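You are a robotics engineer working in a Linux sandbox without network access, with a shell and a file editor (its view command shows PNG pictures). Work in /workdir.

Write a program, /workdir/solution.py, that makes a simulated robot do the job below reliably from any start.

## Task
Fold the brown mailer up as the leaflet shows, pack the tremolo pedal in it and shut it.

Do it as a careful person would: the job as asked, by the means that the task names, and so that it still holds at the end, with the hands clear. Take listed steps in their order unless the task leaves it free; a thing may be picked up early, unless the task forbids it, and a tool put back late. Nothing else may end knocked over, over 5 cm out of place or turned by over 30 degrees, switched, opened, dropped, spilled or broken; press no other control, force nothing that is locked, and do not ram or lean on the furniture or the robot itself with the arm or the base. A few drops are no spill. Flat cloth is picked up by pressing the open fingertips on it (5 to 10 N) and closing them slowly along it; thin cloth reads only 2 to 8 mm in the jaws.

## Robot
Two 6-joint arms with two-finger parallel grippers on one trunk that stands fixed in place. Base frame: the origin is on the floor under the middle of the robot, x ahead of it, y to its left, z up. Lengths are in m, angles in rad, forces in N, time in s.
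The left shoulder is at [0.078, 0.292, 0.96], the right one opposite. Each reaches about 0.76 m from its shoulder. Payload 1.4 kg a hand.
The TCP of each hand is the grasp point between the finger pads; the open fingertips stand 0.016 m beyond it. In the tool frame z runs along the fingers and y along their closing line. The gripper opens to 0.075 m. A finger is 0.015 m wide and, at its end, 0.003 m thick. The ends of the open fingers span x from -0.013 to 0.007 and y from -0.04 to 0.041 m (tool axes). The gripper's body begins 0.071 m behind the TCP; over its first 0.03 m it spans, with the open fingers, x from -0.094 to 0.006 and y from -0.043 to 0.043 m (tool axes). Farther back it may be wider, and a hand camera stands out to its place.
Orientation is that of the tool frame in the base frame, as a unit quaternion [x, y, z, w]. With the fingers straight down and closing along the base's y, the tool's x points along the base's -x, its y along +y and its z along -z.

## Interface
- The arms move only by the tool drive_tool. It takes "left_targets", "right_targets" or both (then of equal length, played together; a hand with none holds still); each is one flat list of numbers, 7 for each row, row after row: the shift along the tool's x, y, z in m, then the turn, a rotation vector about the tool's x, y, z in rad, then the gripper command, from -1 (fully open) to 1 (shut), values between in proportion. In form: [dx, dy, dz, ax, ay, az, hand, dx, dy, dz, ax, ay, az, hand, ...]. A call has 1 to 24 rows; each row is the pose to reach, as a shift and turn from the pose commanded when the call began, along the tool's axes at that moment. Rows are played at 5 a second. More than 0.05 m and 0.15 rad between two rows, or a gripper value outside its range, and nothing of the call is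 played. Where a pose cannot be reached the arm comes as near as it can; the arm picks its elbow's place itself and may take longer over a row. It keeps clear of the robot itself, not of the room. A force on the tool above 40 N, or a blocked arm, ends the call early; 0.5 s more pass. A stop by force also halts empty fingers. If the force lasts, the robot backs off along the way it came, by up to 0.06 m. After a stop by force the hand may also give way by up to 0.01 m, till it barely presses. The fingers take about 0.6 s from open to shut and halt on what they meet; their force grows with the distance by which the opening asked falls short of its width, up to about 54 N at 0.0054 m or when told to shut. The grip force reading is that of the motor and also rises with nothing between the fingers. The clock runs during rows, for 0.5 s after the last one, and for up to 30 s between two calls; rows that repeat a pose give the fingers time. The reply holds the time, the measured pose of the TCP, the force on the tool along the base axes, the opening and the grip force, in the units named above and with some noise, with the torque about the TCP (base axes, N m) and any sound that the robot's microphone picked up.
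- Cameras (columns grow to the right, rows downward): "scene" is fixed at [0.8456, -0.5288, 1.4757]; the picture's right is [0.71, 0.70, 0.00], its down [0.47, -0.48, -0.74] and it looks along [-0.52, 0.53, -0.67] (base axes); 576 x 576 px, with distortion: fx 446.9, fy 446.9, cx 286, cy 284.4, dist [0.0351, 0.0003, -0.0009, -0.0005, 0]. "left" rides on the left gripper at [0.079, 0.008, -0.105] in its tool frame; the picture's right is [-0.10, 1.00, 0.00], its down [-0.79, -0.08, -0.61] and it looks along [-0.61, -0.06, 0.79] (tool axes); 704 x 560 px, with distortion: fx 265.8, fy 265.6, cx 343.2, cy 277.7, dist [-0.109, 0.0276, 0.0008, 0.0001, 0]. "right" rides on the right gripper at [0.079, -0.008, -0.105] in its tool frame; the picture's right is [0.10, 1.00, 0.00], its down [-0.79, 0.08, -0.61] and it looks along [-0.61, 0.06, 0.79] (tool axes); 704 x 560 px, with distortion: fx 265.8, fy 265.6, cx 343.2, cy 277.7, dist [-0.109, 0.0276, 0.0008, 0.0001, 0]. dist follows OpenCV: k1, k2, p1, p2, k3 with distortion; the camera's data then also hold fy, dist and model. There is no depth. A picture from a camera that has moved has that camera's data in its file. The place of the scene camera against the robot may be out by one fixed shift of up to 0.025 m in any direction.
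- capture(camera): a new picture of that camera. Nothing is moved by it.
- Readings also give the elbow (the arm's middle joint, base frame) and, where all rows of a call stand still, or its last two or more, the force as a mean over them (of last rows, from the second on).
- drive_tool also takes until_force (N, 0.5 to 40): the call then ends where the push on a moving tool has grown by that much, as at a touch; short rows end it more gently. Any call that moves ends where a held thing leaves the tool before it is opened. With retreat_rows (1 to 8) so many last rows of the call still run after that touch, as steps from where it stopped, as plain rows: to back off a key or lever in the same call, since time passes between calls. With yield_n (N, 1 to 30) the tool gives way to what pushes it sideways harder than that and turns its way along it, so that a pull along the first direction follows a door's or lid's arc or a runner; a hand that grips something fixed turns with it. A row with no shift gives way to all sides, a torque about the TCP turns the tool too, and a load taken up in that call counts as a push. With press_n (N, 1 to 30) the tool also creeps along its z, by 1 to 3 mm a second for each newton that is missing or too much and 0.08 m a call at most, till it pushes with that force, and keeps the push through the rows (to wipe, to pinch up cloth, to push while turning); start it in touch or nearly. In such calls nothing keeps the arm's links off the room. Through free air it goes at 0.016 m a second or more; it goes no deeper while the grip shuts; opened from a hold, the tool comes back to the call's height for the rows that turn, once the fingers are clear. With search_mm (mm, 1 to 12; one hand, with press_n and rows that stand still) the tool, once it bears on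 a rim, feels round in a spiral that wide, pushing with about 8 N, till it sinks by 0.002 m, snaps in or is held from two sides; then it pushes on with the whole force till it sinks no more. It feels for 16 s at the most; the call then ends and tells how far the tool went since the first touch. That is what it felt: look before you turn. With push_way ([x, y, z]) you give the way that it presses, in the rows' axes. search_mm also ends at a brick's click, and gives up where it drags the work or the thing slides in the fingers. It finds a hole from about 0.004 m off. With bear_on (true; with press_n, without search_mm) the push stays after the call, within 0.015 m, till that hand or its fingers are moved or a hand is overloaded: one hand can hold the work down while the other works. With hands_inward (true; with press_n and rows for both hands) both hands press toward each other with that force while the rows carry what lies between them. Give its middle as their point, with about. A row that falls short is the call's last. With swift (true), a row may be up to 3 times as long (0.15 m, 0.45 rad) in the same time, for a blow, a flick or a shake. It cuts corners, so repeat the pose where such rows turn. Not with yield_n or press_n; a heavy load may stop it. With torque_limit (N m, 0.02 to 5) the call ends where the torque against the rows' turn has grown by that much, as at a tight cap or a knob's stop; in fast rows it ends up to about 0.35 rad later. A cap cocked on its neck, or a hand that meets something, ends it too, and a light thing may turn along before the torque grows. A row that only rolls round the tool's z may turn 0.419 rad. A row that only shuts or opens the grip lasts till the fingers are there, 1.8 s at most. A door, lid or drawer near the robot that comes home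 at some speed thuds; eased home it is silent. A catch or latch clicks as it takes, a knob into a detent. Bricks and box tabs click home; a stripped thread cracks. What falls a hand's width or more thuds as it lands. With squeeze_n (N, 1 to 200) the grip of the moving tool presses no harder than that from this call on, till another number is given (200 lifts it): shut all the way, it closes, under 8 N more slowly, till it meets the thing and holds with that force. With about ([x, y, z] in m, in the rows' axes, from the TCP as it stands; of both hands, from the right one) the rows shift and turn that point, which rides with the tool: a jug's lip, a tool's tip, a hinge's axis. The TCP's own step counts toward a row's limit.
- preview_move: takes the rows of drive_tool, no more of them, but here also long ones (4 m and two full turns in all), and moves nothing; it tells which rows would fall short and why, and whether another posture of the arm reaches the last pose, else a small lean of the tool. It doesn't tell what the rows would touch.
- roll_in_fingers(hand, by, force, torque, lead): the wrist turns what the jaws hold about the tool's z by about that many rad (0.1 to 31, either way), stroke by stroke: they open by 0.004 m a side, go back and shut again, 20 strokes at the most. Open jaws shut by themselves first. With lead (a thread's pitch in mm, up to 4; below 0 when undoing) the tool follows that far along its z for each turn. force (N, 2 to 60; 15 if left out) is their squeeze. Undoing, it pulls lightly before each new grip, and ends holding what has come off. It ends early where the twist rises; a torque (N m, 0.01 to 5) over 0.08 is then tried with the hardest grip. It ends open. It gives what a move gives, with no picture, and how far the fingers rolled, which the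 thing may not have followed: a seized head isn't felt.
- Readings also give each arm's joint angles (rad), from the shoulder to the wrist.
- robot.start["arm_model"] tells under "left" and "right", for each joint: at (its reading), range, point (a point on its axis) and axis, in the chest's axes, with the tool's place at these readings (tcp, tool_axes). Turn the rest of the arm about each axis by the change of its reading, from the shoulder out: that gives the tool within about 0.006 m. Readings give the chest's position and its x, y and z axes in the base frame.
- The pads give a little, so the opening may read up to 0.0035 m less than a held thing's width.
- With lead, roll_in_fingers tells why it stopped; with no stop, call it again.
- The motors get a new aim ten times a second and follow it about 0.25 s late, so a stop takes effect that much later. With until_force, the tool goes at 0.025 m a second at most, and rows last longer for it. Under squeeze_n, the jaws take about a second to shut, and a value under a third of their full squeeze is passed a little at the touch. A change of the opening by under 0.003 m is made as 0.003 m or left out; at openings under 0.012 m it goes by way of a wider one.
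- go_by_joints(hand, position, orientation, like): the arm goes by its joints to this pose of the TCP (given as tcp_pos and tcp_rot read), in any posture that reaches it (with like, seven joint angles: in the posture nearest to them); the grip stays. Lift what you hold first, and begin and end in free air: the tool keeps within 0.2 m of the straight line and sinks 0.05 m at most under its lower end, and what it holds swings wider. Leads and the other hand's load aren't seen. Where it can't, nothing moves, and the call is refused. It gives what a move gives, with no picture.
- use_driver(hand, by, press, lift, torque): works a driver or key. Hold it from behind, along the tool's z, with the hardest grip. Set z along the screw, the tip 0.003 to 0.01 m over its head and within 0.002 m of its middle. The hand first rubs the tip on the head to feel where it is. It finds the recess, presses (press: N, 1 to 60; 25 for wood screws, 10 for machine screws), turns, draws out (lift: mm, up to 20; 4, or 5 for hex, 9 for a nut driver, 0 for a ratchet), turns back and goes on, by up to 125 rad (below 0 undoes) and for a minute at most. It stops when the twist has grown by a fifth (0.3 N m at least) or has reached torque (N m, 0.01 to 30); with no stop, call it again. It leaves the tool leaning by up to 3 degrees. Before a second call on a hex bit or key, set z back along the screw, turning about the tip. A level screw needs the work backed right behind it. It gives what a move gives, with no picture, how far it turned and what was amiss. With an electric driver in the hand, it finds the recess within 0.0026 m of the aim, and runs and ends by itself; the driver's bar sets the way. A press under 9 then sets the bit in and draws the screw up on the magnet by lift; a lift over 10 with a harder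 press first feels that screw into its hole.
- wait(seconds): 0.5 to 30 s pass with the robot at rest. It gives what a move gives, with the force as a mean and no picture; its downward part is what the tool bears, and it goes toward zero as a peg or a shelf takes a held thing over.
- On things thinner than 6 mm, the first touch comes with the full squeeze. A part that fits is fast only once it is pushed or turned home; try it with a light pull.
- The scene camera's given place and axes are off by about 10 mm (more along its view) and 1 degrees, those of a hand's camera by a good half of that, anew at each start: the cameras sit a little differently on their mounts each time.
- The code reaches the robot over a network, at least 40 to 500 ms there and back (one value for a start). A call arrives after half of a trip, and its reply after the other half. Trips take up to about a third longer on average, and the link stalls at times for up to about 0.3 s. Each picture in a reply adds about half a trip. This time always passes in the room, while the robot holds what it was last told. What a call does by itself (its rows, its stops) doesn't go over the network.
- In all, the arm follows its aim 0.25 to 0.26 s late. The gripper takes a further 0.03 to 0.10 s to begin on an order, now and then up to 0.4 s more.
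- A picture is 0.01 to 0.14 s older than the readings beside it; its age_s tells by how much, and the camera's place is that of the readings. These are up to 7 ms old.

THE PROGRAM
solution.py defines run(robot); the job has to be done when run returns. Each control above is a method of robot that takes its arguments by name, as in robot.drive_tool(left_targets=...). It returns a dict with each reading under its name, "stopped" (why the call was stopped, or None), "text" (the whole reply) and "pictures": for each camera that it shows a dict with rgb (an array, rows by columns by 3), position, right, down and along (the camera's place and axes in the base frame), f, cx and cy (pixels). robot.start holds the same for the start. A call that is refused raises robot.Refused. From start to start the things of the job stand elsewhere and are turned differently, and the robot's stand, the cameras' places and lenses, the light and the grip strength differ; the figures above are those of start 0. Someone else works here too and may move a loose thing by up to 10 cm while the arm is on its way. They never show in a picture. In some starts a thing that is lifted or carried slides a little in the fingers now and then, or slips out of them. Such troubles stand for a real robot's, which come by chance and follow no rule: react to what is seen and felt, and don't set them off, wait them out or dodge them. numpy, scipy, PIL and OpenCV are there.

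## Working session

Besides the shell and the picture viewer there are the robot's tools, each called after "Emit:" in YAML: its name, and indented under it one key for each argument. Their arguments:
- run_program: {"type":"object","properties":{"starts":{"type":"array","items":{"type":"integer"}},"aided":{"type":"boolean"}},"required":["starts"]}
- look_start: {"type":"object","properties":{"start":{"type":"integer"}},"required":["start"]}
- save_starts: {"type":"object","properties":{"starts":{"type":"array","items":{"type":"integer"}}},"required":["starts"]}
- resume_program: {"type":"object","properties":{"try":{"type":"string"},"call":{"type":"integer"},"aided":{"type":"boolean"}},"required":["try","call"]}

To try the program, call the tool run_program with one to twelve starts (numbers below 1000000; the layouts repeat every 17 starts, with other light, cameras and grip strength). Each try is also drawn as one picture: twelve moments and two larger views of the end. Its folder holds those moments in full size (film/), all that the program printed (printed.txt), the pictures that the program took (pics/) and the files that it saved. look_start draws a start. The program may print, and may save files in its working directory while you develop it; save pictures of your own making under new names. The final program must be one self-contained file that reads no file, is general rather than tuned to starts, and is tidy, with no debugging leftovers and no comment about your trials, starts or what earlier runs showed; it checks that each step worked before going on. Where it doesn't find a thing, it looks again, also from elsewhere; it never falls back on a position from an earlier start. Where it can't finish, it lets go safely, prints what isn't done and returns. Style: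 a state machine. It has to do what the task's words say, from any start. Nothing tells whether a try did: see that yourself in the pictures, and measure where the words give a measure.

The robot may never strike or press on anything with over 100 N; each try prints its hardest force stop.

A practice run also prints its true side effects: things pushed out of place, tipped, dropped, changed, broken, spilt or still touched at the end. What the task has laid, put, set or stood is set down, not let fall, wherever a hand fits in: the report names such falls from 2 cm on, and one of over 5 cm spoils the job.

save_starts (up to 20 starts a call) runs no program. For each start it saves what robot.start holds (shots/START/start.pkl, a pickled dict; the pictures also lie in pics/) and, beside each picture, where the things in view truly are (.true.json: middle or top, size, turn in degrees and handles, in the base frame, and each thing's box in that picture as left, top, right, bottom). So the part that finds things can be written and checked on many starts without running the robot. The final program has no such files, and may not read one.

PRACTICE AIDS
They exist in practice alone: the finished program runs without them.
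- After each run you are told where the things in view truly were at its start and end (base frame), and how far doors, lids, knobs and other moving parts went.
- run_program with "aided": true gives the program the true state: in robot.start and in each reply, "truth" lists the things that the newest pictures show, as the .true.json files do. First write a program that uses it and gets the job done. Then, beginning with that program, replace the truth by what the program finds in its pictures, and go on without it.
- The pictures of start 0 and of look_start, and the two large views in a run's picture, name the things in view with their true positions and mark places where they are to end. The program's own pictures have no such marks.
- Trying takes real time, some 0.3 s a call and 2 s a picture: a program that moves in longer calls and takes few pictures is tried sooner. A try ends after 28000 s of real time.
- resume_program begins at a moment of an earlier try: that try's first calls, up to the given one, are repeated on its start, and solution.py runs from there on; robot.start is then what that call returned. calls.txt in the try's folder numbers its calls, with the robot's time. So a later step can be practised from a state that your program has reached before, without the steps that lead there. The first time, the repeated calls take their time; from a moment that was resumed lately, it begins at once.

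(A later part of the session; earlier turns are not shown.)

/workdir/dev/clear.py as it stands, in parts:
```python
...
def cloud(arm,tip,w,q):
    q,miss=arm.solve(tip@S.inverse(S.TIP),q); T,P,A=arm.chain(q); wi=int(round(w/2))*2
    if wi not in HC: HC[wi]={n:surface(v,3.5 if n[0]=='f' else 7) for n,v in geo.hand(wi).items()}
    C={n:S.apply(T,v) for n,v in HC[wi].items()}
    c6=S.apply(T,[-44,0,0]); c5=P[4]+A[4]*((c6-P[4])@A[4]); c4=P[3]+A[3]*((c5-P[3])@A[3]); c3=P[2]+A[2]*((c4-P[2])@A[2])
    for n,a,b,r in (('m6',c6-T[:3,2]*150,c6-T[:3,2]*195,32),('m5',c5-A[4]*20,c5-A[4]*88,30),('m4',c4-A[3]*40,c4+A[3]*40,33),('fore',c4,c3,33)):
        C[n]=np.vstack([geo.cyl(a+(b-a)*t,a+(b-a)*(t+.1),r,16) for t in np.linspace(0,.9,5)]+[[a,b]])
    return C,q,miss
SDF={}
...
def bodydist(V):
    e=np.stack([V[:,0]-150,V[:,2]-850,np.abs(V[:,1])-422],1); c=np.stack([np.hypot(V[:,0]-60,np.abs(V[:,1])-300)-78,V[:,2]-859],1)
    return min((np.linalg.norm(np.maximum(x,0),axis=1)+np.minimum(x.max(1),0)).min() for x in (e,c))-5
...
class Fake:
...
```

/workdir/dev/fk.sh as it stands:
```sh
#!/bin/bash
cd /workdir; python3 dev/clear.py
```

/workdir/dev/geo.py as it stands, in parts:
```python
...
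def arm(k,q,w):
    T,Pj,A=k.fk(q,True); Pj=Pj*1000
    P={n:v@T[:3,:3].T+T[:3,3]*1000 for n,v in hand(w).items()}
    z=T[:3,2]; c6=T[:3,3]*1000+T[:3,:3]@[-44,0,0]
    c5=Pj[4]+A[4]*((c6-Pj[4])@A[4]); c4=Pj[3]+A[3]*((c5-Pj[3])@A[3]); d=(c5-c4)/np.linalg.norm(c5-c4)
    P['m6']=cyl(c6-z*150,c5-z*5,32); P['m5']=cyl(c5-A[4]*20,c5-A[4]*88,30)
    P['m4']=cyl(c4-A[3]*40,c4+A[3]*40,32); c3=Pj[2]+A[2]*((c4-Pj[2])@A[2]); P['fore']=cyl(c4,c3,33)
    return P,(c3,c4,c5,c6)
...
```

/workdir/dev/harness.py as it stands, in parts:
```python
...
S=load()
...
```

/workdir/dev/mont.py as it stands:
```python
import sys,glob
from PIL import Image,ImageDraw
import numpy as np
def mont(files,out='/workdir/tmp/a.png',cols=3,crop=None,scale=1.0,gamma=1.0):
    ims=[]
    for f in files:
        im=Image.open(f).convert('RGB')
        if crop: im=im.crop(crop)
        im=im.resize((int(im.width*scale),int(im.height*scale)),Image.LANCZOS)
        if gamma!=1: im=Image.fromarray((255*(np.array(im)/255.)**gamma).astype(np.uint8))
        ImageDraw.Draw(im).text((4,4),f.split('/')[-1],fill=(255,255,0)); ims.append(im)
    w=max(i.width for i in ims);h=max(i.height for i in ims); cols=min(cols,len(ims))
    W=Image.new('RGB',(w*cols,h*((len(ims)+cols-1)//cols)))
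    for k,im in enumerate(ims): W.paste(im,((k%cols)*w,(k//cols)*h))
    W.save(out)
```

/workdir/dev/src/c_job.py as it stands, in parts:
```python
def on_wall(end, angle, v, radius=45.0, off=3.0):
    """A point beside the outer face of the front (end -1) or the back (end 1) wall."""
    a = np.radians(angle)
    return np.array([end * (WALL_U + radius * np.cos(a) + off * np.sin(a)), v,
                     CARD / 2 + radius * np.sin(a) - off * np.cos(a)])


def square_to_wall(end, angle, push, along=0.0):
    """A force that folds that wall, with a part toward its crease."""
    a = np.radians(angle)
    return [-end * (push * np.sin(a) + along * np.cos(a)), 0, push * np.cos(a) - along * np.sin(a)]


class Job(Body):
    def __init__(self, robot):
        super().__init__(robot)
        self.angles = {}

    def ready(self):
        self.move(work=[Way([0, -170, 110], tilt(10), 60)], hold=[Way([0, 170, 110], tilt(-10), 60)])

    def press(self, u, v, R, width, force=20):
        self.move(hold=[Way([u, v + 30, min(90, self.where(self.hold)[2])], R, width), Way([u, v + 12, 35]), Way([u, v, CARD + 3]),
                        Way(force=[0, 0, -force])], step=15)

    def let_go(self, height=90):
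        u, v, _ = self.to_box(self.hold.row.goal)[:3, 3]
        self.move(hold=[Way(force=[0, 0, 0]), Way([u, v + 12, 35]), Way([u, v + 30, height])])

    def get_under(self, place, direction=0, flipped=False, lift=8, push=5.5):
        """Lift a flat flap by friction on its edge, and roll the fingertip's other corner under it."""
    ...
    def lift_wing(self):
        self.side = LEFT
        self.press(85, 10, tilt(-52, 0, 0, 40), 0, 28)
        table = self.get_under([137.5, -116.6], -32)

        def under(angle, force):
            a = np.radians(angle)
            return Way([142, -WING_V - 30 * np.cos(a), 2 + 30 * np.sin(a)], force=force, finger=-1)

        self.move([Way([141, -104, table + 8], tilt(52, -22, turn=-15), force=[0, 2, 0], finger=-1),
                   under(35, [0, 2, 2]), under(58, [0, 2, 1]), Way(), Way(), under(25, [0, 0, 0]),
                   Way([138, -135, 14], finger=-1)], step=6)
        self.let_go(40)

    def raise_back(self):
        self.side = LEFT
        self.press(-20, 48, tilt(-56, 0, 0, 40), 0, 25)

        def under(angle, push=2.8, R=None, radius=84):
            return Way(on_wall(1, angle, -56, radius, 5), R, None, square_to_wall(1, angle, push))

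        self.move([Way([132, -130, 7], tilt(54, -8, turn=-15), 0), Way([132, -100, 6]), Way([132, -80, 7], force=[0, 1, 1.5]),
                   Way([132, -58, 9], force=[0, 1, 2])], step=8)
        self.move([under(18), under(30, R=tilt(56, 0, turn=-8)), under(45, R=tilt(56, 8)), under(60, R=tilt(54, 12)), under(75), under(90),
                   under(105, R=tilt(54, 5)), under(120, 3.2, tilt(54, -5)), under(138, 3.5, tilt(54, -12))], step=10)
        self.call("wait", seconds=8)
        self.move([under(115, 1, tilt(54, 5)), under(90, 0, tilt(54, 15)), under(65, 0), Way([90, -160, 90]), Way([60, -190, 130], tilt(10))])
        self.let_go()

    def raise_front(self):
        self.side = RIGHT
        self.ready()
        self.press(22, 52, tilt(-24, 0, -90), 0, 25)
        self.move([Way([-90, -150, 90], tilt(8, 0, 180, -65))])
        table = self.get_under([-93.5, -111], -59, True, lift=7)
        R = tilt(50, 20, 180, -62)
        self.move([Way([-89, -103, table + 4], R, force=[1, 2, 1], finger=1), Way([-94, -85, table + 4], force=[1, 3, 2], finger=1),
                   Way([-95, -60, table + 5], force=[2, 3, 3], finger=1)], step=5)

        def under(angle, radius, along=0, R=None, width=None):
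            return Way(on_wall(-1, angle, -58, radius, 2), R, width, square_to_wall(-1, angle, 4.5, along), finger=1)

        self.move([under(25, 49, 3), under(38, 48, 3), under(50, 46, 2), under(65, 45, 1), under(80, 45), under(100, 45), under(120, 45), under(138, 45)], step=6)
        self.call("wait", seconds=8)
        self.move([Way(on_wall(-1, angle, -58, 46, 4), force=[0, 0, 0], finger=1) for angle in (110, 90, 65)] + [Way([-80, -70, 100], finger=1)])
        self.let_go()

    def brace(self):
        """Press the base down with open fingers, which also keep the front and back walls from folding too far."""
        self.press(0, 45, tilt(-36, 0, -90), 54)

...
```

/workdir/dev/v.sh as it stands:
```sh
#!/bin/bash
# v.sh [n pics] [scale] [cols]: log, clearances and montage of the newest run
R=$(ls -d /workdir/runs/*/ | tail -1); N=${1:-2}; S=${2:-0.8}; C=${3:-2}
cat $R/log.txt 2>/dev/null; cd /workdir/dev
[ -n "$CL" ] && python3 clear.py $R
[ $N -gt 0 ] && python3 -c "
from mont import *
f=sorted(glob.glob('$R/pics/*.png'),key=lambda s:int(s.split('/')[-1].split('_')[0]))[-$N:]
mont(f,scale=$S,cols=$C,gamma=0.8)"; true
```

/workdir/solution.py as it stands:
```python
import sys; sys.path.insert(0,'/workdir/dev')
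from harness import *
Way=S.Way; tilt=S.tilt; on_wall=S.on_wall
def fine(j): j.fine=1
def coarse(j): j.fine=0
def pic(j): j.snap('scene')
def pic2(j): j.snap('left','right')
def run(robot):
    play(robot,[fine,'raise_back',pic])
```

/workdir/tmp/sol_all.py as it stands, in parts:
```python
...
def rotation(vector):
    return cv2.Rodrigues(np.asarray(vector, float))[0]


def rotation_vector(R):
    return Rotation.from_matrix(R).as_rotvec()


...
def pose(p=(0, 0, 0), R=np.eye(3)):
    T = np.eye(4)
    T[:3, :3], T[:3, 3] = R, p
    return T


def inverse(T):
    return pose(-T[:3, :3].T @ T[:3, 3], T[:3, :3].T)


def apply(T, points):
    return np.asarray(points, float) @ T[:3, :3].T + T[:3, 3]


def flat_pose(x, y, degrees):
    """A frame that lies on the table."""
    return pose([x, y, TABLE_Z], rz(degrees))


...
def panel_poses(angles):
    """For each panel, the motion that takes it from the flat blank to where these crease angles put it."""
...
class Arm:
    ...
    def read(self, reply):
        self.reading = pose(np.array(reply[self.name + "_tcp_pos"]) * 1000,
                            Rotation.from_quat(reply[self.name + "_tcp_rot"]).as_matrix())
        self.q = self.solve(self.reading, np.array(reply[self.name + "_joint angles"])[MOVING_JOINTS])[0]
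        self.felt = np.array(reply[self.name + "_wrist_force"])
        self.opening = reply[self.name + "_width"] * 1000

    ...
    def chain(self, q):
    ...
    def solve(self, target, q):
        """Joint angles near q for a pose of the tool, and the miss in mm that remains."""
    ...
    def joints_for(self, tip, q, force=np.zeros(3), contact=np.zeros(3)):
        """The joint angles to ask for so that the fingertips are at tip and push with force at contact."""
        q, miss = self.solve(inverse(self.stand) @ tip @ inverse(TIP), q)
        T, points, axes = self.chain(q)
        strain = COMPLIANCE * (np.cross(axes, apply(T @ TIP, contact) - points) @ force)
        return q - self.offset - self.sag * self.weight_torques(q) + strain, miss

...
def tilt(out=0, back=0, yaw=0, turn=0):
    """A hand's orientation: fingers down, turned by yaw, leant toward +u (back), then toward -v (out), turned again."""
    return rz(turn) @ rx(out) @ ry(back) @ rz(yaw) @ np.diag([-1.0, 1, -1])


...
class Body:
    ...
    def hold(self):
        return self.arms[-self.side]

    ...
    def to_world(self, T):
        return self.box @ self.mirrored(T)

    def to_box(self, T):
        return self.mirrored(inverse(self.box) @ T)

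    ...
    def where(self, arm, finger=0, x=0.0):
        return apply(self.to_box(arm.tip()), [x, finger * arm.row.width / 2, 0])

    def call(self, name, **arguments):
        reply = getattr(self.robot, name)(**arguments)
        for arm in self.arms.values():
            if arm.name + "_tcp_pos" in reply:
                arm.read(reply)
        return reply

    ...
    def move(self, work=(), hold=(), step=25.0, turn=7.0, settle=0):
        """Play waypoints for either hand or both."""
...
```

Emit:
resume_program:
  try: "040_start15"
  call: 11
  aided: true

```text
start 15: the program ran to its end; ended at 72 s after 23 calls; force stops 0; side effects: none; picture: runs/041_start15/film.png
truly, at the start (base frame, m): brown mailer middle [0.38, 0.055, 0.741], turned -80.0 degrees; tremolo pedal middle [0.605, -0.161, 0.756], turned 73.0 degrees; brown mailer inside top [0.384, 0.055, 0.743], turned -80.0 degrees; brown mailer left front ear middle [0.29, 0.141, 0.741], turned to -0.0 degrees (shut 90.0, open 0.0); brown mailer left outer wall middle [0.361, 0.166, 0.741], turned to -0.0 degrees (shut 90.0, open 0.0); brown mailer front wall middle [0.306, 0.042, 0.741], turned to 0.0 degrees (shut 90.0, open 0.0); brown mailer right front ear middle [0.324, -0.056, 0.741], turned to -0.0 degrees (shut 90.0, open 0.0); brown mailer left wall top middle [0.355, 0.198, 0.741], turned to -0.0 degrees (shut 90.0, open 0.0); brown mailer right inner wall middle [0.41, -0.119, 0.741], turned to -0.0 degrees (shut 90.0, open 0.0); brown mailer right wall top middle [0.404, -0.088, 0.741], turned to -0.0 degrees (shut 90.0, open 0.0); brown mailer right outer wall middle [0.399, -0.056, 0.741], turned to -0.0 degrees (shut 90.0, open 0.0); brown mailer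 left inner wall middle [0.35, 0.229, 0.741], turned to -0.0 degrees (shut 90.0, open 0.0); brown mailer left back ear middle [0.436, 0.166, 0.741], turned to 0.0 degrees (shut 90.0, open 0.0); brown mailer back wall middle [0.454, 0.068, 0.741], turned to -0.0 degrees (shut 90.0, open 0.0); brown mailer right back ear middle [0.469, -0.031, 0.741], turned to 0.0 degrees (shut 90.0, open 0.0); brown mailer left lid wing middle [0.511, 0.172, 0.741], turned to 0.0 degrees (shut 90.0, open 0.0)
truly, at the end (base frame, m): brown mailer middle [0.389, 0.05, 0.741], turned -87.0 degrees; tremolo pedal middle [0.605, -0.161, 0.756], turned 73.0 degrees; brown mailer inside top [0.393, 0.051, 0.743], turned -87.0 degrees; brown mailer right lid wing middle [0.462, -0.038, 0.842], turned to -17.1 degrees (shut 90.0, open 0.0); brown mailer right outer wall middle [0.394, -0.062, 0.742], turned to 0.1 degrees (shut 90.0, open 0.0); brown mailer right back ear middle [0.445, -0.047, 0.768], turned to -1.0 degrees (shut 90.0, open 0.0); brown mailer right front ear middle [0.32, -0.053, 0.742], turned to 0.1 degrees (shut 90.0, open 0.0); brown mailer right wall top middle [0.396, -0.094, 0.742], turned to -0.0 degrees (shut 90.0, open 0.0); brown mailer left lid wing middle [0.438, 0.144, 0.844], turned to 25.9 degrees (shut 90.0, open 0.0); brown mailer lid middle [0.452, 0.054, 0.843], turned to 1.4 degrees (shut 90.0, open 0.0); brown mailer right inner wall middle [0.398, -0.126, 0.742], turned to -0.0 degrees (shut 90.0, open 0.0); brown mailer back wall middle [0.44, 0.053, 0.77], turned to 80.3 degrees (shut 90.0, open 0.0); brown mailer front wall middle [0.314, 0.047, 0.742], turned to 0.4 degrees (shut 90.0, open 0.0); brown mailer left inner wall middle [0.38, 0.227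, 0.742], turned to -0.0 degrees (shut 90.0, open 0.0); brown mailer tuck flap middle [0.462, 0.054, 0.913], turned to -0.0 degrees (shut 90.0, open 0.0); brown mailer left back ear middle [0.435, 0.153, 0.768], turned to -1.0 degrees (shut 90.0, open 0.0)
truly, parts that move: brown mailer left front ear turns from 90 (shut) to 0 (open) degrees: -0 at the start, -0 to -0 on the way, 0 at the end; brown mailer left outer wall turns from 90 (shut) to 0 (open) degrees: -0 at the start, -0 to 0.1 on the way, 0 at the end; brown mailer front wall turns from 90 (shut) to 0 (open) degrees: 0 at the start, 0 to 0.4 on the way, 0.4 at the end; brown mailer right front ear turns from 90 (shut) to 0 (open) degrees: -0 at the start, -0 to 0.1 on the way, 0.1 at the end; brown mailer left wall top turns from 90 (shut) to 0 (open) degrees: -0 at the start, -0 to -0 on the way, -0 at the end; brown mailer right inner wall turns from 90 (shut) to 0 (open) degrees: -0 at the start, -0 to -0 on the way, -0 at the end; brown mailer right wall top turns from 90 (shut) to 0 (open) degrees: -0 at the start, -0 to -0 on the way, -0 at the end; brown mailer right outer wall turns from 90 (shut) to 0 (open) degrees: -0 at the start, -0 to 0.1 on the way, 0.1 at the end
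```

```bash
cd /workdir; CL=1 dev/v.sh 1 1 1
```

```text
12 press: R[-27,55,-6] F[-2,2,23] w0 
13 raise_back: L[133,-129,7] F[-1,0,1] w0 
14 raise_back: L[131,-100,6] F[-1,-1,0] w0 lw28
15 raise_back: L[133,-80,8] F[1,-4,0] w0 B1 lw48
16 raise_back: L[140,-62,11] F[1,-5,0] w0 box[7,-5,-5,0,0] B6 lw51 L2
17 raise_back: L[138,-60,22] F[3,-3,-4] w0 box[7,-5,-6,0,1] B14 lw53
18 raise_back: L[127,-60,35] F[0,0,-3] w0 box[8,-5,-6,0,1] B27 lw46
19 raise_back: L[112,-61,51] F[0,-3,-3] w0 box[8,-6,-6,0,1] B46 lw40
20 raise_back: L[94,-61,64] F[4,-4,-1] w0 box[9,-7,-7,0,0] B65 lw36
21 raise_back: L[72,-59,77] F[4,-2,-1] w0 box[8,-6,-6,0,0] B86 lw27
22 raise_back: L[49,-60,81] F[3,-1,0] w0 box[8,-6,-6,0,0] B103
23 raise_back: L[27,-56,82] F[2,-1,1] w0 box[8,-6,-6,0,0] B117 lw26 L3
24 raise_back: L[7,-56,76] F[3,0,0] w0 box[8,-6,-6,0,0] B129 rw-10
25 raise_back: L[-7,-56,64] F[4,0,3] w0 box[8,-6,-6,0,0] lbe-5 B138 rbe-5 rw-33 L10
27 raise_back: L[14,-56,80] F[-1,-1,1] w0 box[8,-6,-6,0,0] lbe-1 B124 rbe-1 rw-17 L4
28 raise_back: L[53,-55,85] F[-1,0,0] w0 box[8,-6,-6,0,0] B99 L2
29 raise_back: L[88,-57,75] F[-2,0,1] w0 box[8,-6,-6,0,0] B80
30 raise_back: L[92,-158,91] F[-2,-1,0] w0 box[8,-6,-6,0,0] 
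31 raise_back: L[59,-190,129] F[1,0,0] w0 box[8,-6,-6,0,0] 
32 let_go: R[-19,79,90] F[1,0,0] w0 box[8,-6,-6,0,0] 
== raise_back call 33 t=71 B80 lw26 rw-17
13 raise_back l.f11 leaflet -13; l.plate leaflet -28; l.f-11 leaflet -1
14 raise_back l.f11 leaflet -9; l.plate leaflet -24; l.f-10~lw 0
15 raise_back l.plate leaflet -9; l.f-10~lw 0
16 raise_back l.f10~L 0; l.f10~lw 0
17 raise_back l.f10~L 2; l.f10~lw 0
18 raise_back l.f10~L 2; l.f10~lw 0
19 raise_back l.f-10~L 0; l.f10~lw 0
20 raise_back l.f10~L 0; l.f10~lw 0
21 raise_back l.f10~L 0; l.f10~lw 0
22 raise_back l.f10~L 3
23 raise_back r.plate~rw 0
24 raise_back l.f10~L 2; l.f10~lw 3; r.plate~rw 0
25 raise_back l.f10~L 0; l.f10~lw 0; r.plate~L 2; r.f11~rbe 2; r.plate~rw 0
27 raise_back l.f10~L 0; l.f10~lw 2; r.plate~rw 0
28 raise_back l.f10~L 0; l.f10~lw 0
30 raise_back l j4 8; l.plate leaflet -5; l.m6 leaflet -6; l.m4 leaflet -4
```

```bash
cd /workdir; python3 - <<'E'
import re
s=open('dev/src/c_job.py').read()
a=s.index('    def raise_back'); b=s.index('    def raise_front')
s=s[:a]+'''    def raise_back(self):
        self.side = LEFT
        self.press(-20, 42, tilt(-52, 0, 180, 35), 0, 28)

        def under(angle, push=2.8, R=None, v=-56):
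            return Way(on_wall(1, angle, v, 84, 5), R, None, square_to_wall(1, angle, push))

        self.move([Way([126, -128, 7], tilt(54, -8, turn=-42), 0), Way([134, -100, 6]), Way([133, -84, 6], tilt(56, -8, turn=-30), force=[0, 0, 1.5]),
                   under(12, 2.5, tilt(62, -5, turn=-18), -78), under(24, 2.8, tilt(70, 0, turn=-8), -70), under(36, 2.8, tilt(68, 4), -60)], step=8)
        self.move([under(48, R=tilt(60, 8)), under(60, R=tilt(54, 12)), under(75), under(90),
                   under(105, R=tilt(54, 5)), under(120, 3.2, tilt(54, -5)), under(140, 3.5, tilt(54, -12))], step=10)
        self.call("wait", seconds=8)
        self.move([under(115, 1, tilt(54, 5)), under(90, 0, tilt(54, 15)), under(68, 0), Way([85, -150, 100], tilt(45, 0, turn=-20)), Way([10, -190, 130], tilt(10))])
        self.let_go()

'''+s[b:]
s=s.replace("self.press(85, 10, tilt(-52, 0, 0, 40), 0, 28)","self.press(85, 10, tilt(-52, 0, 180, 35), 0, 28)")
open('dev/src/c_job.py','w').write(s)
E
sed -i "s/play(robot,.*/play(robot,['lift_wing','locate','raise_back','locate',fine,'raise_front',pic])/" solution.py; dev/fk.sh
```

```text
11 raise_back l.plate leaflet -10; l.m6 leaflet -2
```

Emit:
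resume_program:
  try: "035_start15"
  call: 2
  aided: true

```text
start 15: the program ran to its end; ended at 126 s after 51 calls; force stops 0; side effects: none; picture: runs/042_start15/film.png
truly, at the start (base frame, m): brown mailer middle [0.38, 0.055, 0.741], turned -80.0 degrees; tremolo pedal middle [0.605, -0.161, 0.756], turned 73.0 degrees; brown mailer inside top [0.384, 0.055, 0.743], turned -80.0 degrees; brown mailer left front ear middle [0.29, 0.141, 0.741], turned to -0.0 degrees (shut 90.0, open 0.0); brown mailer left outer wall middle [0.361, 0.166, 0.741], turned to -0.0 degrees (shut 90.0, open 0.0); brown mailer front wall middle [0.306, 0.042, 0.741], turned to 0.0 degrees (shut 90.0, open 0.0); brown mailer right front ear middle [0.324, -0.056, 0.741], turned to -0.0 degrees (shut 90.0, open 0.0); brown mailer left wall top middle [0.355, 0.198, 0.741], turned to -0.0 degrees (shut 90.0, open 0.0); brown mailer right inner wall middle [0.41, -0.119, 0.741], turned to -0.0 degrees (shut 90.0, open 0.0); brown mailer right wall top middle [0.404, -0.088, 0.741], turned to -0.0 degrees (shut 90.0, open 0.0); brown mailer right outer wall middle [0.399, -0.056, 0.741], turned to -0.0 degrees (shut 90.0, open 0.0); brown mailer left inner wall middle [0.35, 0.229, 0.741], turned to -0.0 degrees (shut 90.0, open 0.0); brown mailer left back ear middle [0.436, 0.166, 0.741], turned to 0.0 degrees (shut 90.0, open 0.0); brown mailer back wall middle [0.454, 0.068, 0.741], turned to -0.0 degrees (shut 90.0, open 0.0); brown mailer right back ear middle [0.469, -0.031, 0.741], turned to 0.0 degrees (shut 90.0, open 0.0); brown mailer left lid wing middle [0.511, 0.172, 0.741], turned to 0.0 degrees (shut 90.0, open 0.0)
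truly, at the end (base frame, m): brown mailer middle [0.405, 0.037, 0.785], turned -74.0 degrees; tremolo pedal middle [0.605, -0.161, 0.756], turned 73.0 degrees; brown mailer inside top [0.408, 0.038, 0.782], turned -74.0 degrees; brown mailer left front ear middle [0.35, 0.126, 0.853], turned to 0.0 degrees (shut 90.0, open 0.0); brown mailer left outer wall middle [0.375, 0.146, 0.785], turned to 1.0 degrees (shut 90.0, open 0.0); brown mailer left wall top middle [0.367, 0.177, 0.785], turned to -0.0 degrees (shut 90.0, open 0.0); brown mailer front wall middle [0.376, 0.029, 0.854], turned to -1.5 degrees (shut 90.0, open 0.0); brown mailer right front ear middle [0.404, -0.067, 0.853], turned to 1.3 degrees (shut 90.0, open 0.0); brown mailer left inner wall middle [0.359, 0.208, 0.785], turned to -0.0 degrees (shut 90.0, open 0.0); brown mailer left back ear middle [0.422, 0.146, 0.742], turned to 0.3 degrees (shut 90.0, open 0.0); brown mailer left lid wing middle [0.488, 0.155, 0.769], turned to 23.9 degrees (shut 90.0, open 0.0); brown mailer back wall middle [0.45, 0.05, 0.742], turned to 67.0 degrees (shut 90.0, open 0.0); brown mailer right outer wall middle [0.435, -0.071, 0.785], turned to 0.3 degrees (shut 90.0, open 0.0); brown mailer lid middle [0.517, 0.069, 0.762], turned to 27.4 degrees (shut 90.0, open 0.0); brown mailer right wall top middle [0.444, -0.102, 0.785], turned to -0.0 degrees (shut 90.0, open 0.0); brown mailer right inner wall middle [0.453, -0.132, 0.785], turned to -0.0 degrees (shut 90.0, open 0.0)
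truly, parts that move: brown mailer left front ear turns from 90 (shut) to 0 (open) degrees: -0 at the start, -0 to -0 on the way, 0 at the end; brown mailer left outer wall turns from 90 (shut) to 0 (open) degrees: -0 at the start, -0 to 2.9 on the way, 1 at the end; brown mailer front wall turns from 90 (shut) to 0 (open) degrees: 0 at the start, -2 to 1.4 on the way, -1.5 at the end; brown mailer right front ear turns from 90 (shut) to 0 (open) degrees: -0 at the start, -1.2 to 6 on the way, 1.3 at the end; brown mailer left wall top turns from 90 (shut) to 0 (open) degrees: -0 at the start, -0 to -0 on the way, -0 at the end; brown mailer right inner wall turns from 90 (shut) to 0 (open) degrees: -0 at the start, -0 to -0 on the way, -0 at the end; brown mailer right wall top turns from 90 (shut) to 0 (open) degrees: -0 at the start, -0 to -0 on the way, -0 at the end; brown mailer right outer wall turns from 90 (shut) to 0 (open) degrees: -0 at the start, -0 to 0.4 on the way, 0.3 at the end
```

```bash
cd /workdir; CL=1 dev/v.sh 1 1 1
```

```text
4 press: R[73,19,-15] F[5,-2,20] w0 
5 get_under: L[134,-121,8] F[-2,-1,0] w40 
6 get_under: L[135,-121,-2] F[-2,-1,7] w40 
7 get_under: L[140,-114,9] F[-1,-1,-1] w40 lw10
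8 lift_wing: L[140,-134,13] F[0,0,-1] w40 lw24
9 let_go: R[86,42,40] F[0,-1,-1] w0 
== lift_wing call 10 t=31 lw24
== locate call 11 t=32 lw24
12 press: R[-31,50,-10] F[4,-3,19] w0 
13 raise_back: L[123,-64,41] F[1,-4,-2] w0 box[4,-4,-4,0,1] B31 lw34 L4
14 raise_back: L[-3,-52,67] F[4,-2,7] w0 box[4,-4,-5,0,0] B136 lw25 rw-9 L-2
16 raise_back: L[9,-189,128] F[-1,0,-1] w0 box[4,-4,-4,0,0] B79 rw-1 L1
17 let_go: R[-19,73,89] F[1,0,-1] w0 box[4,-4,-4,0,0] 
== raise_back call 18 t=65 B79 lw25
== locate call 19 t=66 B79 lw25
20 ready: R[1,-171,111] F[-1,-1,0] w60 L[-1,170,109] F[-1,0,0] w60 lbe-1 rbe-1
22 press: L[23,59,1] F[1,0,20] w0 box[9,-15,4,67,43] lo2 lbe0 B66 L28
23 raise_fron: R[-90,-152,90] F[0,0,0] w60 box[-1,-14,-2,64,43] rfe-1 B64
24 get_under: R[-101,-114,31] F[0,-1,0] w40 box[-1,-14,-2,65,43] 
25 get_under: R[-99,-113,8] F[0,1,1] w40 box[-1,-14,-2,65,43] lo3 rbe0
26 get_under: R[-98,-114,-2] F[-2,0,9] w40 box[-1,-14,-2,65,43] 
27 get_under: R[-98,-113,-2] F[-3,1,10] w40 box[-1,-14,-2,65,43] 
28 get_under: R[-80,-97,0] F[0,-1,0] w40 box[-1,-14,-2,65,43] 
29 get_under: R[-77,-94,1] F[-2,0,1] w40 box[-1,-14,-2,65,43] 
30 get_under: R[-74,-95,1] F[-2,-1,-1] w40 box[-1,-14,-2,65,43] 
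31 get_under: R[-74,-95,8] F[-1,0,-2] w40 box[0,-14,-1,65,43] 
32 get_under: R[-69,-97,13] F[0,0,0] w40 box[5,-15,2,66,43] rfe6 B66
33 get_under: R[-73,-102,15] F[1,0,0] w40 box[5,-15,2,66,43] rfe1
34 get_under: R[-79,-106,17] F[-1,0,1] w40 box[5,-15,2,66,43] F1
35 raise_fron: R[-84,-97,10] F[-1,-1,1] w40 box[5,-15,2,66,43] 
36 raise_fron: R[-87,-73,16] F[0,-1,-1] w40 box[5,-16,2,66,43] 
37 raise_fron: R[-84,-44,24] F[0,0,-2] w40 box[5,-16,2,66,43] 
38 raise_fron: R[-74,-51,40] F[1,1,-1] w40 box[5,-16,2,66,43] 
39 raise_fron: R[-67,-56,47] F[0,1,-1] w40 box[5,-16,2,66,43] 
40 raise_fron: R[-60,-57,51] F[-1,0,-2] w40 box[5,-16,2,66,43] 
41 raise_fron: R[-52,-58,55] F[0,-1,-3] w40 box[5,-16,2,66,43] 
42 raise_fron: R[-41,-57,58] F[-1,0,0] w40 box[5,-16,2,66,43] 
43 raise_fron: R[-32,-59,54] F[-2,1,0] w40 box[10,-16,5,67,43] 
44 raise_fron: R[-18,-63,45] F[-1,-1,0] w40 box[18,-16,9,67,43] F-2 B67
45 raise_fron: R[-12,-67,29] F[-1,0,2] w40 box[18,-16,10,67,43] 
47 raise_fron: R[-34,-59,44] F[1,0,-1] w40 box[18,-16,10,67,43] 
48 raise_fron: R[-52,-60,46] F[0,0,-2] w40 box[18,-16,10,67,43] 
49 raise_fron: R[-70,-58,42] F[1,0,0] w40 box[18,-16,10,67,43] 
50 raise_fron: R[-79,-69,101] F[0,1,-1] w40 box[18,-16,10,67,43] 
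51 let_go: L[24,82,89] F[-1,0,0] w0 box[18,-17,10,67,44] lo1
== raise_front call 52 t=126 B67 lw24 L27
4 press r.f10~B 1
5 get_under r.f10~B 1
6 get_under l.f-10~lw 0; r.f10~B 1
7 get_under l.f10~lw 0; r.f10~B 1
8 lift_wing r.f10~B 1
13 raise_back l.plate leaflet -10; l.m6 leaflet -2; l.f10~L 0; l.f10~lw 0
14 raise_back l.f10~L 0; l.f10~lw 0; r.plate~L 0; r.plate~rw 0
22 press l.plate~lw 0
23 raise_fron l.plate~L 2; l.plate~lw 0
24 get_under l.plate~L 0; l.plate~lw 0
25 get_under l.plate~L 0; l.plate~lw 0
26 get_under l.plate~L 0; l.plate~lw 0; r.f-10~F 3; r.f10~rfe 0
27 get_under l.plate~L 0; l.plate~lw 0; r.f-10~F 3; r.f10~rfe 0; r.f-10~ro 2
28 get_under l.plate~L 0; l.plate~lw 0; r.f-10~F 3; r.f10~rfe 0; r.f-10~ro 2
29 get_under l.plate~L 0; l.plate~lw 0; r.f-10~F 3; r.f10~rfe 0; r.f-10~ro 2
30 get_under l.plate~L 0; l.plate~lw 0; r.f-10~F 3; r.f10~rfe 0; r.f-10~ro 2
31 get_under l.plate~L 0; l.plate~lw 0; r.f10~rfe 3
32 get_under l.plate~L 3; l.plate~lw 0; r.f10~rfe 0
33 get_under l.plate~lw 0; r.f10~rfe 0
34 get_under l.plate~lw 0; r.f10~rfe 0
35 raise_fron l.plate~lw 0; r.f10~F 1; r.f10~rfe 0
36 raise_fron l.plate~lw 0; r.f10~F 0
37 raise_fron l.plate~lw 0; r.f10~F 0
38 raise_fron l.plate~lw 0
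39 raise_fron l.plate~lw 0
40 raise_fron l.plate~lw 0
41 raise_fron l.plate~lw 0
42 raise_fron l.plate~lw 0
43 raise_fron l.plate~L 3; l.plate~lw 0
44 raise_fron l.plate~lw 0
45 raise_fron l.plate~lw 0
47 raise_fron l.plate~lw 0
48 raise_fron l.plate~lw 0
49 raise_fron l.plate~lw 0
50 raise_fron l.plate~lw 0
51 let_go l.plate~T 0
```

```bash
cd /workdir; python3 - <<'E'
s=open('dev/src/c_job.py').read()
s=s.replace("        self.ready()\n        self.press(22, 52, tilt(-24, 0, -90), 0, 25)","        self.move(work=[Way([-40, -170, 110], tilt(10), 60)], hold=[Way([-20, 110, 110], tilt(-20, -10, -90), 0)])\n        self.press(15, 45, tilt(-20, -11, -90), 0, 25)")
s=s.replace("self.move(hold=[Way([u, v + 30, min(90, self.where(self.hold)[2])], R, width), Way([u, v + 12, 35]), Way([u, v, CARD + 3]),","back = -R[:, 2] / -R[2, 2] * -1\n        self.move(hold=[Way([u, v, 0] + 80 * slant(R), R, width), Way([u, v, CARD + 3]),")
s=s.replace("        back = -R[:, 2] / -R[2, 2] * -1\n","")
s=s.replace("""        u, v, _ = self.to_box(self.hold.row.goal)[:3, 3]
        self.move(hold=[Way(force=[0, 0, 0]), Way([u, v + 12, 35]), Way([u, v + 30, height])])""","""        T = self.to_box(self.hold.row.goal)
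        self.move(hold=[Way(force=[0, 0, 0]), Way(T[:3, 3] + height * slant(T[:3, :3]))])""")
s=s.replace("class Job(Body):",'''def slant(R):
    """The way up and back along the fingers, for each mm of height."""
    return np.r_[R[:2, 2] / max(-R[2, 2], 0.95) * -1, 1]


class Job(Body):''')
s=s.replace("def let_go(self, height=90)","def let_go(self, height=80)")
open('dev/src/c_job.py','w').write(s)
E
sed -i "s/play(robot,.*/play(robot,['raise_front',pic])/" solution.py; dev/fk.sh; grep -n "def press" -A4 dev/src/c_job.py
```

```text
6 get_under cmd L.plate R.plate 4; cmd L.plate R.f-11 1
8 raise_fron L.plate R.f-11 12
27:    def press(self, u, v, R, width, force=20):
28-        self.move(hold=[Way([u, v, 0] + 80 * slant(R), R, width), Way([u, v, CARD + 3]),
29-                        Way(force=[0, 0, -force])], step=15)
30-
31-    def let_go(self, height=80):
```

Emit:
resume_program:
  try: "042_start15"
  call: 19
  aided: true

```text
start 15: the program ran to its end; ended at 111 s after 13 calls; force stops 0; side effects: none; picture: runs/043_start15/film.png
truly, at the start (base frame, m): brown mailer middle [0.38, 0.055, 0.741], turned -80.0 degrees; tremolo pedal middle [0.605, -0.161, 0.756], turned 73.0 degrees; brown mailer inside top [0.384, 0.055, 0.743], turned -80.0 degrees; brown mailer left front ear middle [0.29, 0.141, 0.741], turned to -0.0 degrees (shut 90.0, open 0.0); brown mailer left outer wall middle [0.361, 0.166, 0.741], turned to -0.0 degrees (shut 90.0, open 0.0); brown mailer front wall middle [0.306, 0.042, 0.741], turned to 0.0 degrees (shut 90.0, open 0.0); brown mailer right front ear middle [0.324, -0.056, 0.741], turned to -0.0 degrees (shut 90.0, open 0.0); brown mailer left wall top middle [0.355, 0.198, 0.741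], turned to -0.0 degrees (shut 90.0, open 0.0); brown mailer right inner wall middle [0.41, -0.119, 0.741], turned to -0.0 degrees (shut 90.0, open 0.0); brown mailer right wall top middle [0.404, -0.088, 0.741], turned to -0.0 degrees (shut 90.0, open 0.0); brown mailer right outer wall middle [0.399, -0.056, 0.741], turned to -0.0 degrees (shut 90.0, open 0.0); brown mailer left inner wall middle [0.35, 0.229, 0.741], turned to -0.0 degrees (shut 90.0, open 0.0); brown mailer left back ear middle [0.436, 0.166, 0.741], turned to 0.0 degrees (shut 90.0, open 0.0); brown mailer back wall middle [0.454, 0.068, 0.741], turned to -0.0 degrees (shut 90.0, open 0.0); brown mailer right back ear middle [0.469, -0.031, 0.741], turned to 0.0 degrees (shut 90.0, open 0.0); brown mailer left lid wing middle [0.511, 0.172, 0.741], turned to 0.0 degrees (shut 90.0, open 0.0)
truly, at the end (base frame, m): brown mailer middle [0.407, 0.051, 0.741], turned -69.0 degrees; tremolo pedal middle [0.605, -0.161, 0.756], turned 73.0 degrees; brown mailer inside top [0.411, 0.053, 0.743], turned -69.0 degrees; brown mailer left lid wing middle [0.432, 0.158, 0.843], turned to 24.5 degrees (shut 90.0, open 0.0); brown mailer left back ear middle [0.422, 0.164, 0.768], turned to -1.3 degrees (shut 90.0, open 0.0); brown mailer left outer wall middle [0.367, 0.157, 0.742], turned to 0.2 degrees (shut 90.0, open 0.0); brown mailer left front ear middle [0.305, 0.119, 0.753], turned to 0.0 degrees (shut 90.0, open 0.0); brown mailer lid middle [0.473, 0.076, 0.842], turned to 1.1 degrees (shut 90.0, open 0.0); brown mailer left wall top middle [0.356, 0.187, 0.742], turned to -0.0 degrees (shut 90.0, open 0.0); brown mailer back wall middle [0.457, 0.07, 0.77], turned to 76.5 degrees (shut 90.0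, open 0.0); brown mailer front wall middle [0.34, 0.026, 0.754], turned to 24.9 degrees (shut 90.0, open 0.0); brown mailer right front ear middle [0.377, -0.067, 0.754], turned to 2.1 degrees (shut 90.0, open 0.0); brown mailer left inner wall middle [0.344, 0.216, 0.742], turned to -0.0 degrees (shut 90.0, open 0.0); brown mailer tuck flap middle [0.487, 0.082, 0.91], turned to -0.0 degrees (shut 90.0, open 0.0); brown mailer right outer wall middle [0.447, -0.054, 0.742], turned to 0.2 degrees (shut 90.0, open 0.0); brown mailer right lid wing middle [0.506, -0.01, 0.841], turned to -1.2 degrees (shut 90.0, open 0.0)
truly, parts that move: brown mailer left front ear turns from 90 (shut) to 0 (open) degrees: -0 at the start, -0 to -0 on the way, 0 at the end; brown mailer left outer wall turns from 90 (shut) to 0 (open) degrees: -0 at the start, -0 to 0.2 on the way, 0.2 at the end; brown mailer front wall turns from 90 (shut) to 0 (open) degrees: 0 at the start, 0 to 44.9 on the way, 24.9 at the end; brown mailer right front ear turns from 90 (shut) to 0 (open) degrees: -0 at the start, -0 to 12.1 on the way, 2.1 at the end; brown mailer left wall top turns from 90 (shut) to 0 (open) degrees: -0 at the start, -0 to -0 on the way, -0 at the end; brown mailer right inner wall turns from 90 (shut) to 0 (open) degrees: -0 at the start, -0 to -0 on the way, -0 at the end; brown mailer right wall top turns from 90 (shut) to 0 (open) degrees: -0 at the start, -0 to -0 on the way, -0 at the end; brown mailer right outer wall turns from 90 (shut) to 0 (open) degrees: -0 at the start, -0 to 0.2 on the way, 0.2 at the end
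```

```bash
cd /workdir; CL=1 dev/v.sh 1 1 1
```

```text
20 raise_fron: R[-39,-172,111] F[-1,-1,0] w60 L[-22,110,109] F[0,1,0] w0 
21 press: L[6,50,0] F[-2,1,26] w0 
22 raise_fron: R[-92,-151,90] F[1,1,0] w60 
23 get_under: R[-98,-113,8] F[0,-1,0] w40 
24 get_under: R[-99,-114,-2] F[-2,-1,10] w40 
25 get_under: R[-90,-110,8] F[-2,-1,-1] w40 F4 rfe12
26 raise_fron: R[-94,-61,3] F[-3,-3,-3] w40 F15 rfe4
27 raise_fron: R[-26,-71,16] F[-5,-1,0] w40 box[23,-3,15,0,0] F45
29 raise_fron: R[-80,-70,101] F[1,0,-1] w40 box[23,-3,15,0,0] F25
30 let_go: L[0,74,85] F[0,-1,-1] w0 box[22,-3,15,0,0] 
== raise_front call 31 t=111 F25 rfe2 B76 lw24
23 get_under cmd L.plate R.plate 14
24 get_under cmd L.plate R.plate 14; r.f-10~rfe 0
25 get_under cmd L.plate R.plate 5; cmd L.plate R.f-11 1; r.f10~rfe 3
26 raise_fron r.f10~F 0; r.f10~rfe 1
27 raise_fron L.plate R.f-11 12
```

```bash
cd /workdir; python3 - <<'E'
s=open('dev/src/c_job.py').read()
a=s.index('    def raise_front'); b=s.index('    def brace')
s=s[:a]+'''    def lift_front(self):
        self.side = RIGHT
        self.move(work=[Way([-40, -170, 110], tilt(10), 60)], hold=[Way([-20, 110, 110], tilt(-20, -10, -90), 0)])
        self.press(12, 56, tilt(-24, -8, -90), 0, 25)
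        self.move([Way([-90, -150, 90], tilt(8, 0, 180, -65))])
        table = self.get_under([-93.5, -111], -59, True, lift=7)
        R = tilt(50, 20, 180, -62)
        self.move([Way([-89, -103, table + 4], R, force=[1, 2, 1], finger=1), Way([-94, -85, table + 4], force=[1, 3, 2], finger=1),
                   Way([-95, -60, table + 5], force=[2, 3, 3], finger=1)], step=5)

        def under(angle, radius, push=4.5, along=0):
            return Way(on_wall(-1, angle, -55, radius, 2), force=square_to_wall(-1, angle, push, along), finger=1)

        self.move([under(25, 49, along=2), under(38, 48, along=1), under(52, 47), Way(), under(30, 48, 0), Way([-112, -62, 12], finger=1), Way([-120, -75, 50], finger=1)], step=6)
        self.let_go(20)

    def raise_front(self):
        self.side = RIGHT
        self.press(15, 32, tilt(-24, -11, -90), 0, 28)

        def under(angle, push=4.8, R=None, radius=49):
            return Way(on_wall(-1, angle, -30, radius, 4), R, None, square_to_wall(-1, angle, push))

        self.move([Way([-122, -62, 40], tilt(54, 10, 180, -55), 0), Way([-118, -48, 6]), Way([-98, -34, 6]), Way([-92, -30, 10], force=[0, 0, 1])], step=10)
        self.move([under(30), under(45, R=tilt(58, 10, 180, -50)), under(60), under(75, R=tilt(60, 10, 180, -40)), under(90),
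                   under(105, R=tilt(60, 10, 180, -30)), under(120), under(140, 5.5, tilt(58, 10, 180, -25))], step=7)
        self.call("wait", seconds=8)
        self.move([under(115, 1), under(90, 0), under(68, 0), Way([-85, -60, 80])])
        self.let_go()

'''+s[b:]
s=s.replace("Way([u, v, 0] + 80 * slant(R), R, width)","Way([u, v, 0] + min(80, self.where(self.hold)[2]) * slant(R), R, width)")
open('dev/src/c_job.py','w').write(s)
E
sed -i "s/play(robot,.*/play(robot,['lift_front','locate',fine,'raise_front',pic])/" solution.py; dev/fk.sh
```

```text
6 get_under cmd L.plate R.plate 9
9 lift_front r.plate body -2; cmd r.plate body -6; r elbow 10; cmd r.f11 body 6; r.f11 body 11
14 raise_fron r elbow 8; r.f11 body 2; r.plate body -22; cmd r.f11 body -2; cmd r.plate body -28; r.f-11 body 12; r.cyl body -6; r.m6 body 0; cmd r.cyl body -7; cmd r.m6 body 4
15 raise_fron r elbow 9; r.f11 body 3; r.plate body -22; r.cyl body -18; r.m6 body -21; cmd r.f11 body -2; cmd r.plate body -28; cmd r.cyl body -20; cmd r.m6 body -21; r j4 7; r.m5 body 5; r.m4 body 11
16 raise_fron r.f11 body 10; r.plate body -15; r.cyl body -13; r.m6 body -18; r.m5 body 8; r.m4 body 11; cmd r.f11 body 5; cmd r.plate body -20; cmd r.cyl body -16; cmd r.m6 body -19
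17 raise_fron r.plate body 2; r.cyl body 4; r.m6 body -6; cmd r.plate body -2; cmd r.cyl body -1; cmd r.m6 body -6
18 raise_fron r.plate body 2; r.cyl body 4; r.m6 body -4; cmd r.plate body 2; cmd r.cyl body 4; cmd r.m6 body -1
19 raise_fron r.plate body 7; r.cyl body 10; r.m6 body 4
24 raise_fron r j6 8
25 raise_fron r j6 -1
27 raise_fron r j6 0
28 raise_fron r j6 2
29 raise_fron r j6 4
30 raise_fron r j6 -0
```

```bash
cd /workdir; cat > dev/scan.py <<'E'
"margins of candidate hand poses: design aid"
from clear import *
import itertools
tilt,Way,on_wall=S.tilt,S.Way,S.on_wall
def job(box=(380,55,10),side=-1):
    j=S.Job(Fake()); j.box=S.flat_pose(*box); j.side=side; return j
def place(j,arm,p,R,w=0,F=(0,0,0),finger=0):
    goal=j.to_world(S.pose(np.array(p,float)-R@[0,finger*w/2,0],R))
    q=arm.q
    T0=arm.tip(); 
    for t in (.34,.67):
        d=S.rotation_vector(T0[:3,:3].T@goal[:3,:3]); q=arm.solve(S.pose(T0[:3,3]+t*(goal[:3,3]-T0[:3,3]),T0[:3,:3]@S.rotation(t*d)),q)[0]
    C,q,miss=cloud(arm,goal,w,q); H=dict(arm=arm,C=C,q=q,miss=miss,p=S.apply(j.to_world(S.pose(p)),[0,0,0]),K=C,qc=q)
    if np.any(F):
        qc,_=arm.joints_for(goal,q,j.box[:3,:3]@(np.array(F)*[1,-j.side,1])); H['K'],H['qc'],_=cloud(arm,arm.chain(qc)[0]@S.TIP,w,qc)
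    H['A']=np.vstack(list(C.values())); H['B']=np.vstack(list(H['K'].values())); H['n']=np.concatenate([[p]*len(V) for p,V in C.items()])
    return H
def margins(j,H,angles,other=None,free=14,skip=(),leaf=810):
    m={}; a=H['arm']
    for q in (H['q'],H['qc']):
        r=np.degrees(np.minimum(q-a.limits[:,0],a.limits[:,1]-q)); k='j%d'%(r.argmin()+1); m[k]=min(m.get(k,99),(r.min()-3)*1.5)
    m['elbow']=(np.degrees(3.05-H['q'][2])-5)*1.5
    if H['miss']>1: m['miss']=-H['miss']
    far=np.linalg.norm(H['A']-H['p'],axis=1)>free; V=H['A'][far]; n=H['n'][far]
    big=~np.isin(n,('f10','f-10'))
    m['table']=V[big,2].min()-743; m['leaflet']=((leaf+0.8*(V[:,2]-740)-V[:,0]-V[:,1])/1.62).min()
    m['body']=min(bodydist(H[k][H['n']!='fore']) for k in 'AB')
    if other is not None:
        if 'tA' not in other: other['tA']=cKDTree(other['A']); other['tB']=cKDTree(other['B'])
        m['hands']=min(other['tA'].query(H['A'],distance_upper_bound=40)[0].min(),40)-5; m['cmdhands']=min(other['tB'].query(H['B'],distance_upper_bound=40)[0].min(),40)-5
    near=np.linalg.norm(V-j.box[:3,3],axis=1)<260; V=V[near]; n=n[near]; big=big[near]
    for ang in angles if isinstance(angles,list) else [angles]:
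      for k,T in S.panel_poses(ang).items():
        if k in skip: continue
        W=S.apply(S.inverse(j.box@T),V); ij=np.clip(np.round(W[:,:2]+400).astype(int),0,899)
        d=np.hypot(SDF[k][ij[:,0],ij[:,1]],np.maximum(np.abs(W[:,2]-1.35)-1.35,0))*np.where(big,1,4); i=d.argmin(); key=n[i]+'~'+SH.get(k,k); m[key]=min(m.get(key,99),d[i]-2)
    return m
def worst(m,n=2): return ' '.join('%s %.0f'%kv for kv in sorted(m.items(),key=lambda kv:kv[1])[:n])
def best(j,arm,cands,p,angles,other=None,w=0,F=(0,0,0),finger=0,n=4,**k):
    out=[]
    for c in cands:
        m=margins(j,place(j,arm,p,tilt(*c),w,F,finger),angles,other,**k); out.append((min(m.values()),c,m))
    out.sort(key=lambda x:-x[0])
    for v,c,m in out[:n]: print('   ',c,worst(m))
    return out
E
cat > tmp/s1.py <<'E'
import sys; sys.path.insert(0,'/workdir/dev')
from scan import *
j=job(); A={'back':80,('wing',1):25}
H=place(j,j.hold,[15,36,3],tilt(-24,-11,-90),0,[0,0,-26])
print(worst(margins(j,H,[dict(A,front=f) for f in (25,80,95,110,125,138)]),4))
for ang,r in ((8,50),(50,49),(90,49),(115,49),(138,49)):
    print(ang); p=on_wall(-1,ang,-34,r,4 if ang>10 else 1)
    best(j,j.work,itertools.product((40,48,56,64),(0,),(120,150,180),(-30,-42,-54,-66)),p,dict(A,front=max(ang,25)),H,F=S.square_to_wall(-1,ang,4.8 if ang>10 else 0),n=5)
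E
time python3 tmp/s1.py
```

```text
f-11~F -2 plate~F -2 f-11~lfe 6 plate~lw 10
8
    (48, 0, 150, -54) body 9 f-10~F 9
    (48, 0, 150, -66) body 2 f-10~F 7
    (56, 0, 150, -42) body 2 f-10~F 5
    (40, 0, 150, -54) f-10~F -0 body 22
    (40, 0, 150, -66) f-10~F -1 table 23
50
    (56, 0, 120, -66) f10~F 10 cmdhands 15
    (56, 0, 120, -54) f-10~F 8 cmdhands 16
    (48, 0, 120, -54) f-10~F 7 cmdhands 12
    (48, 0, 180, -66) f-10~F 6 body 11
    (48, 0, 120, -66) f10~F 6 cmdhands 11
90
    (64, 0, 120, -54) table 17 hands 20
    (64, 0, 150, -54) cmdhands 17 j4 19
    (64, 0, 120, -66) cmdhands 15 table 17
    (56, 0, 120, -54) hands 15 cmdhands 17
    (56, 0, 180, -54) cmdhands 15 f-10~F 17
115
    (56, 0, 180, -42) cmdhands 21 f11~F 21
    (64, 0, 150, -42) hands 19 f-11~F 19
    (48, 0, 180, -42) cmdhands 17 hands 20
    (56, 0, 180, -30) j6 14 f11~F 15
    (56, 0, 150, -42) hands 14 cmdhands 18
138
    (56, 0, 180, -42) cmdhands 17 hands 20
    (64, 0, 150, -30) f11~F 15 hands 15
    (64, 0, 180, -30) f10~F 12 f11~rfe 15
    (56, 0, 180, -30) j6 12 f11~F 16
    (64, 0, 150, -42) hands 12 cmdhands 17
real	0m18.316s
user	0m17.235s
sys	0m0.942s
```

```bash
cd /workdir; cat > tmp/s1.py <<'E'
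import sys; sys.path.insert(0,'/workdir/dev')
from scan import *
j=job(); A={'back':80,('wing',1):25}
for u in (18,24):
  print(u); best(j,j.hold,itertools.product((-14,-20),(-7,-11,-15),(-90,-105,-75),(0,)),[u,36,3],[dict(A,front=f) for f in (80,95,110,125,135)],F=[0,0,-26])
E
python3 tmp/s1.py
```

```text
18
    (-14, -7, -90, 0) f-11~F 1 plate~L 4
    (-20, -7, -90, 0) f-11~F 1 plate~L 3
    (-20, -7, -105, 0) f-11~F 0 plate~F 2
    (-14, -11, -90, 0) f-11~F -2 plate~F 2
24
    (-14, -11, -90, 0) f-11~F 3 plate~L 4
    (-20, -11, -90, 0) f-11~F 2 plate~F 2
    (-14, -11, -105, 0) f-11~F 0 plate~F 2
    (-14, -15, -90, 0) f-11~F 0 plate~F 2
```

```bash
cd /workdir; python3 - <<'E'
s=open('dev/src/c_job.py').read()
a=s.index('    def raise_front'); b=s.index('    def brace')
s=s[:a]+'''    def raise_front(self):
        self.side = RIGHT
        self.press(22, 36, tilt(-17, -18, -90), 0, 26)

        def under(angle, push=4.8, R=None, radius=49):
            return Way(on_wall(-1, angle, -34, radius, 4), R, None, square_to_wall(-1, angle, push))

        self.move([Way([-116, -50, 45], tilt(48, 0, 150, -54), 0), Way([-108, -43, 7]), Way([-96, -34, 7]), Way([-92, -33, 12], force=[0, 0, 1])],
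                  [Way(R=tilt(-17, -9, -90))], step=10)
        self.move([under(30), under(45, R=tilt(54, 0, 140, -58)), under(60), under(75, R=tilt(60, 0, 145, -54)), under(90),
                   under(105, R=tilt(60, 0, 155, -44)), under(120), under(140, 5.5, tilt(60, 0, 160, -38))], step=7)
        self.call("wait", seconds=8)
        self.move([under(115, 1), under(90, 0), under(68, 0), Way([-85, -60, 80])])
        self.move(hold=[Way(R=tilt(-15, -17, -90))])
        self.let_go()

'''+s[b:]
s=s.replace("self.press(12, 56, tilt(-24, -8, -90), 0, 25)","self.press(12, 58, tilt(-26, -10, -90), 0, 25)")
s=s.replace("Way([-112, -62, 12], finger=1), Way([-120, -75, 50], finger=1)]","Way([-107, -62, 12], finger=1), Way([-110, -70, 50], finger=1)]")
open('dev/src/c_job.py','w').write(s)
E
dev/fk.sh
```

```text
8 lift_front r.plate body 6; cmd r.plate body 1
13 raise_fron r.plate body 1; cmd r.plate body -2; r.cyl body 4; r.m6 body 1; cmd r.cyl body 2; cmd r.m6 body 2
16 raise_fron cmd L.plate R.f-10 12
17 raise_fron cmd L.plate R.f-10 7
18 raise_fron cmd L.plate R.f10 5
19 raise_fron cmd L.plate R.f10 6
20 raise_fron cmd L.plate R.f10 9
21 raise_fron cmd L.plate R.f-10 11; cmd L.plate R.f-11 12
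23 raise_fron cmd L.plate R.f-10 9
24 raise_fron cmd L.plate R.f-10 14
26 raise_fron r elbow 11
```

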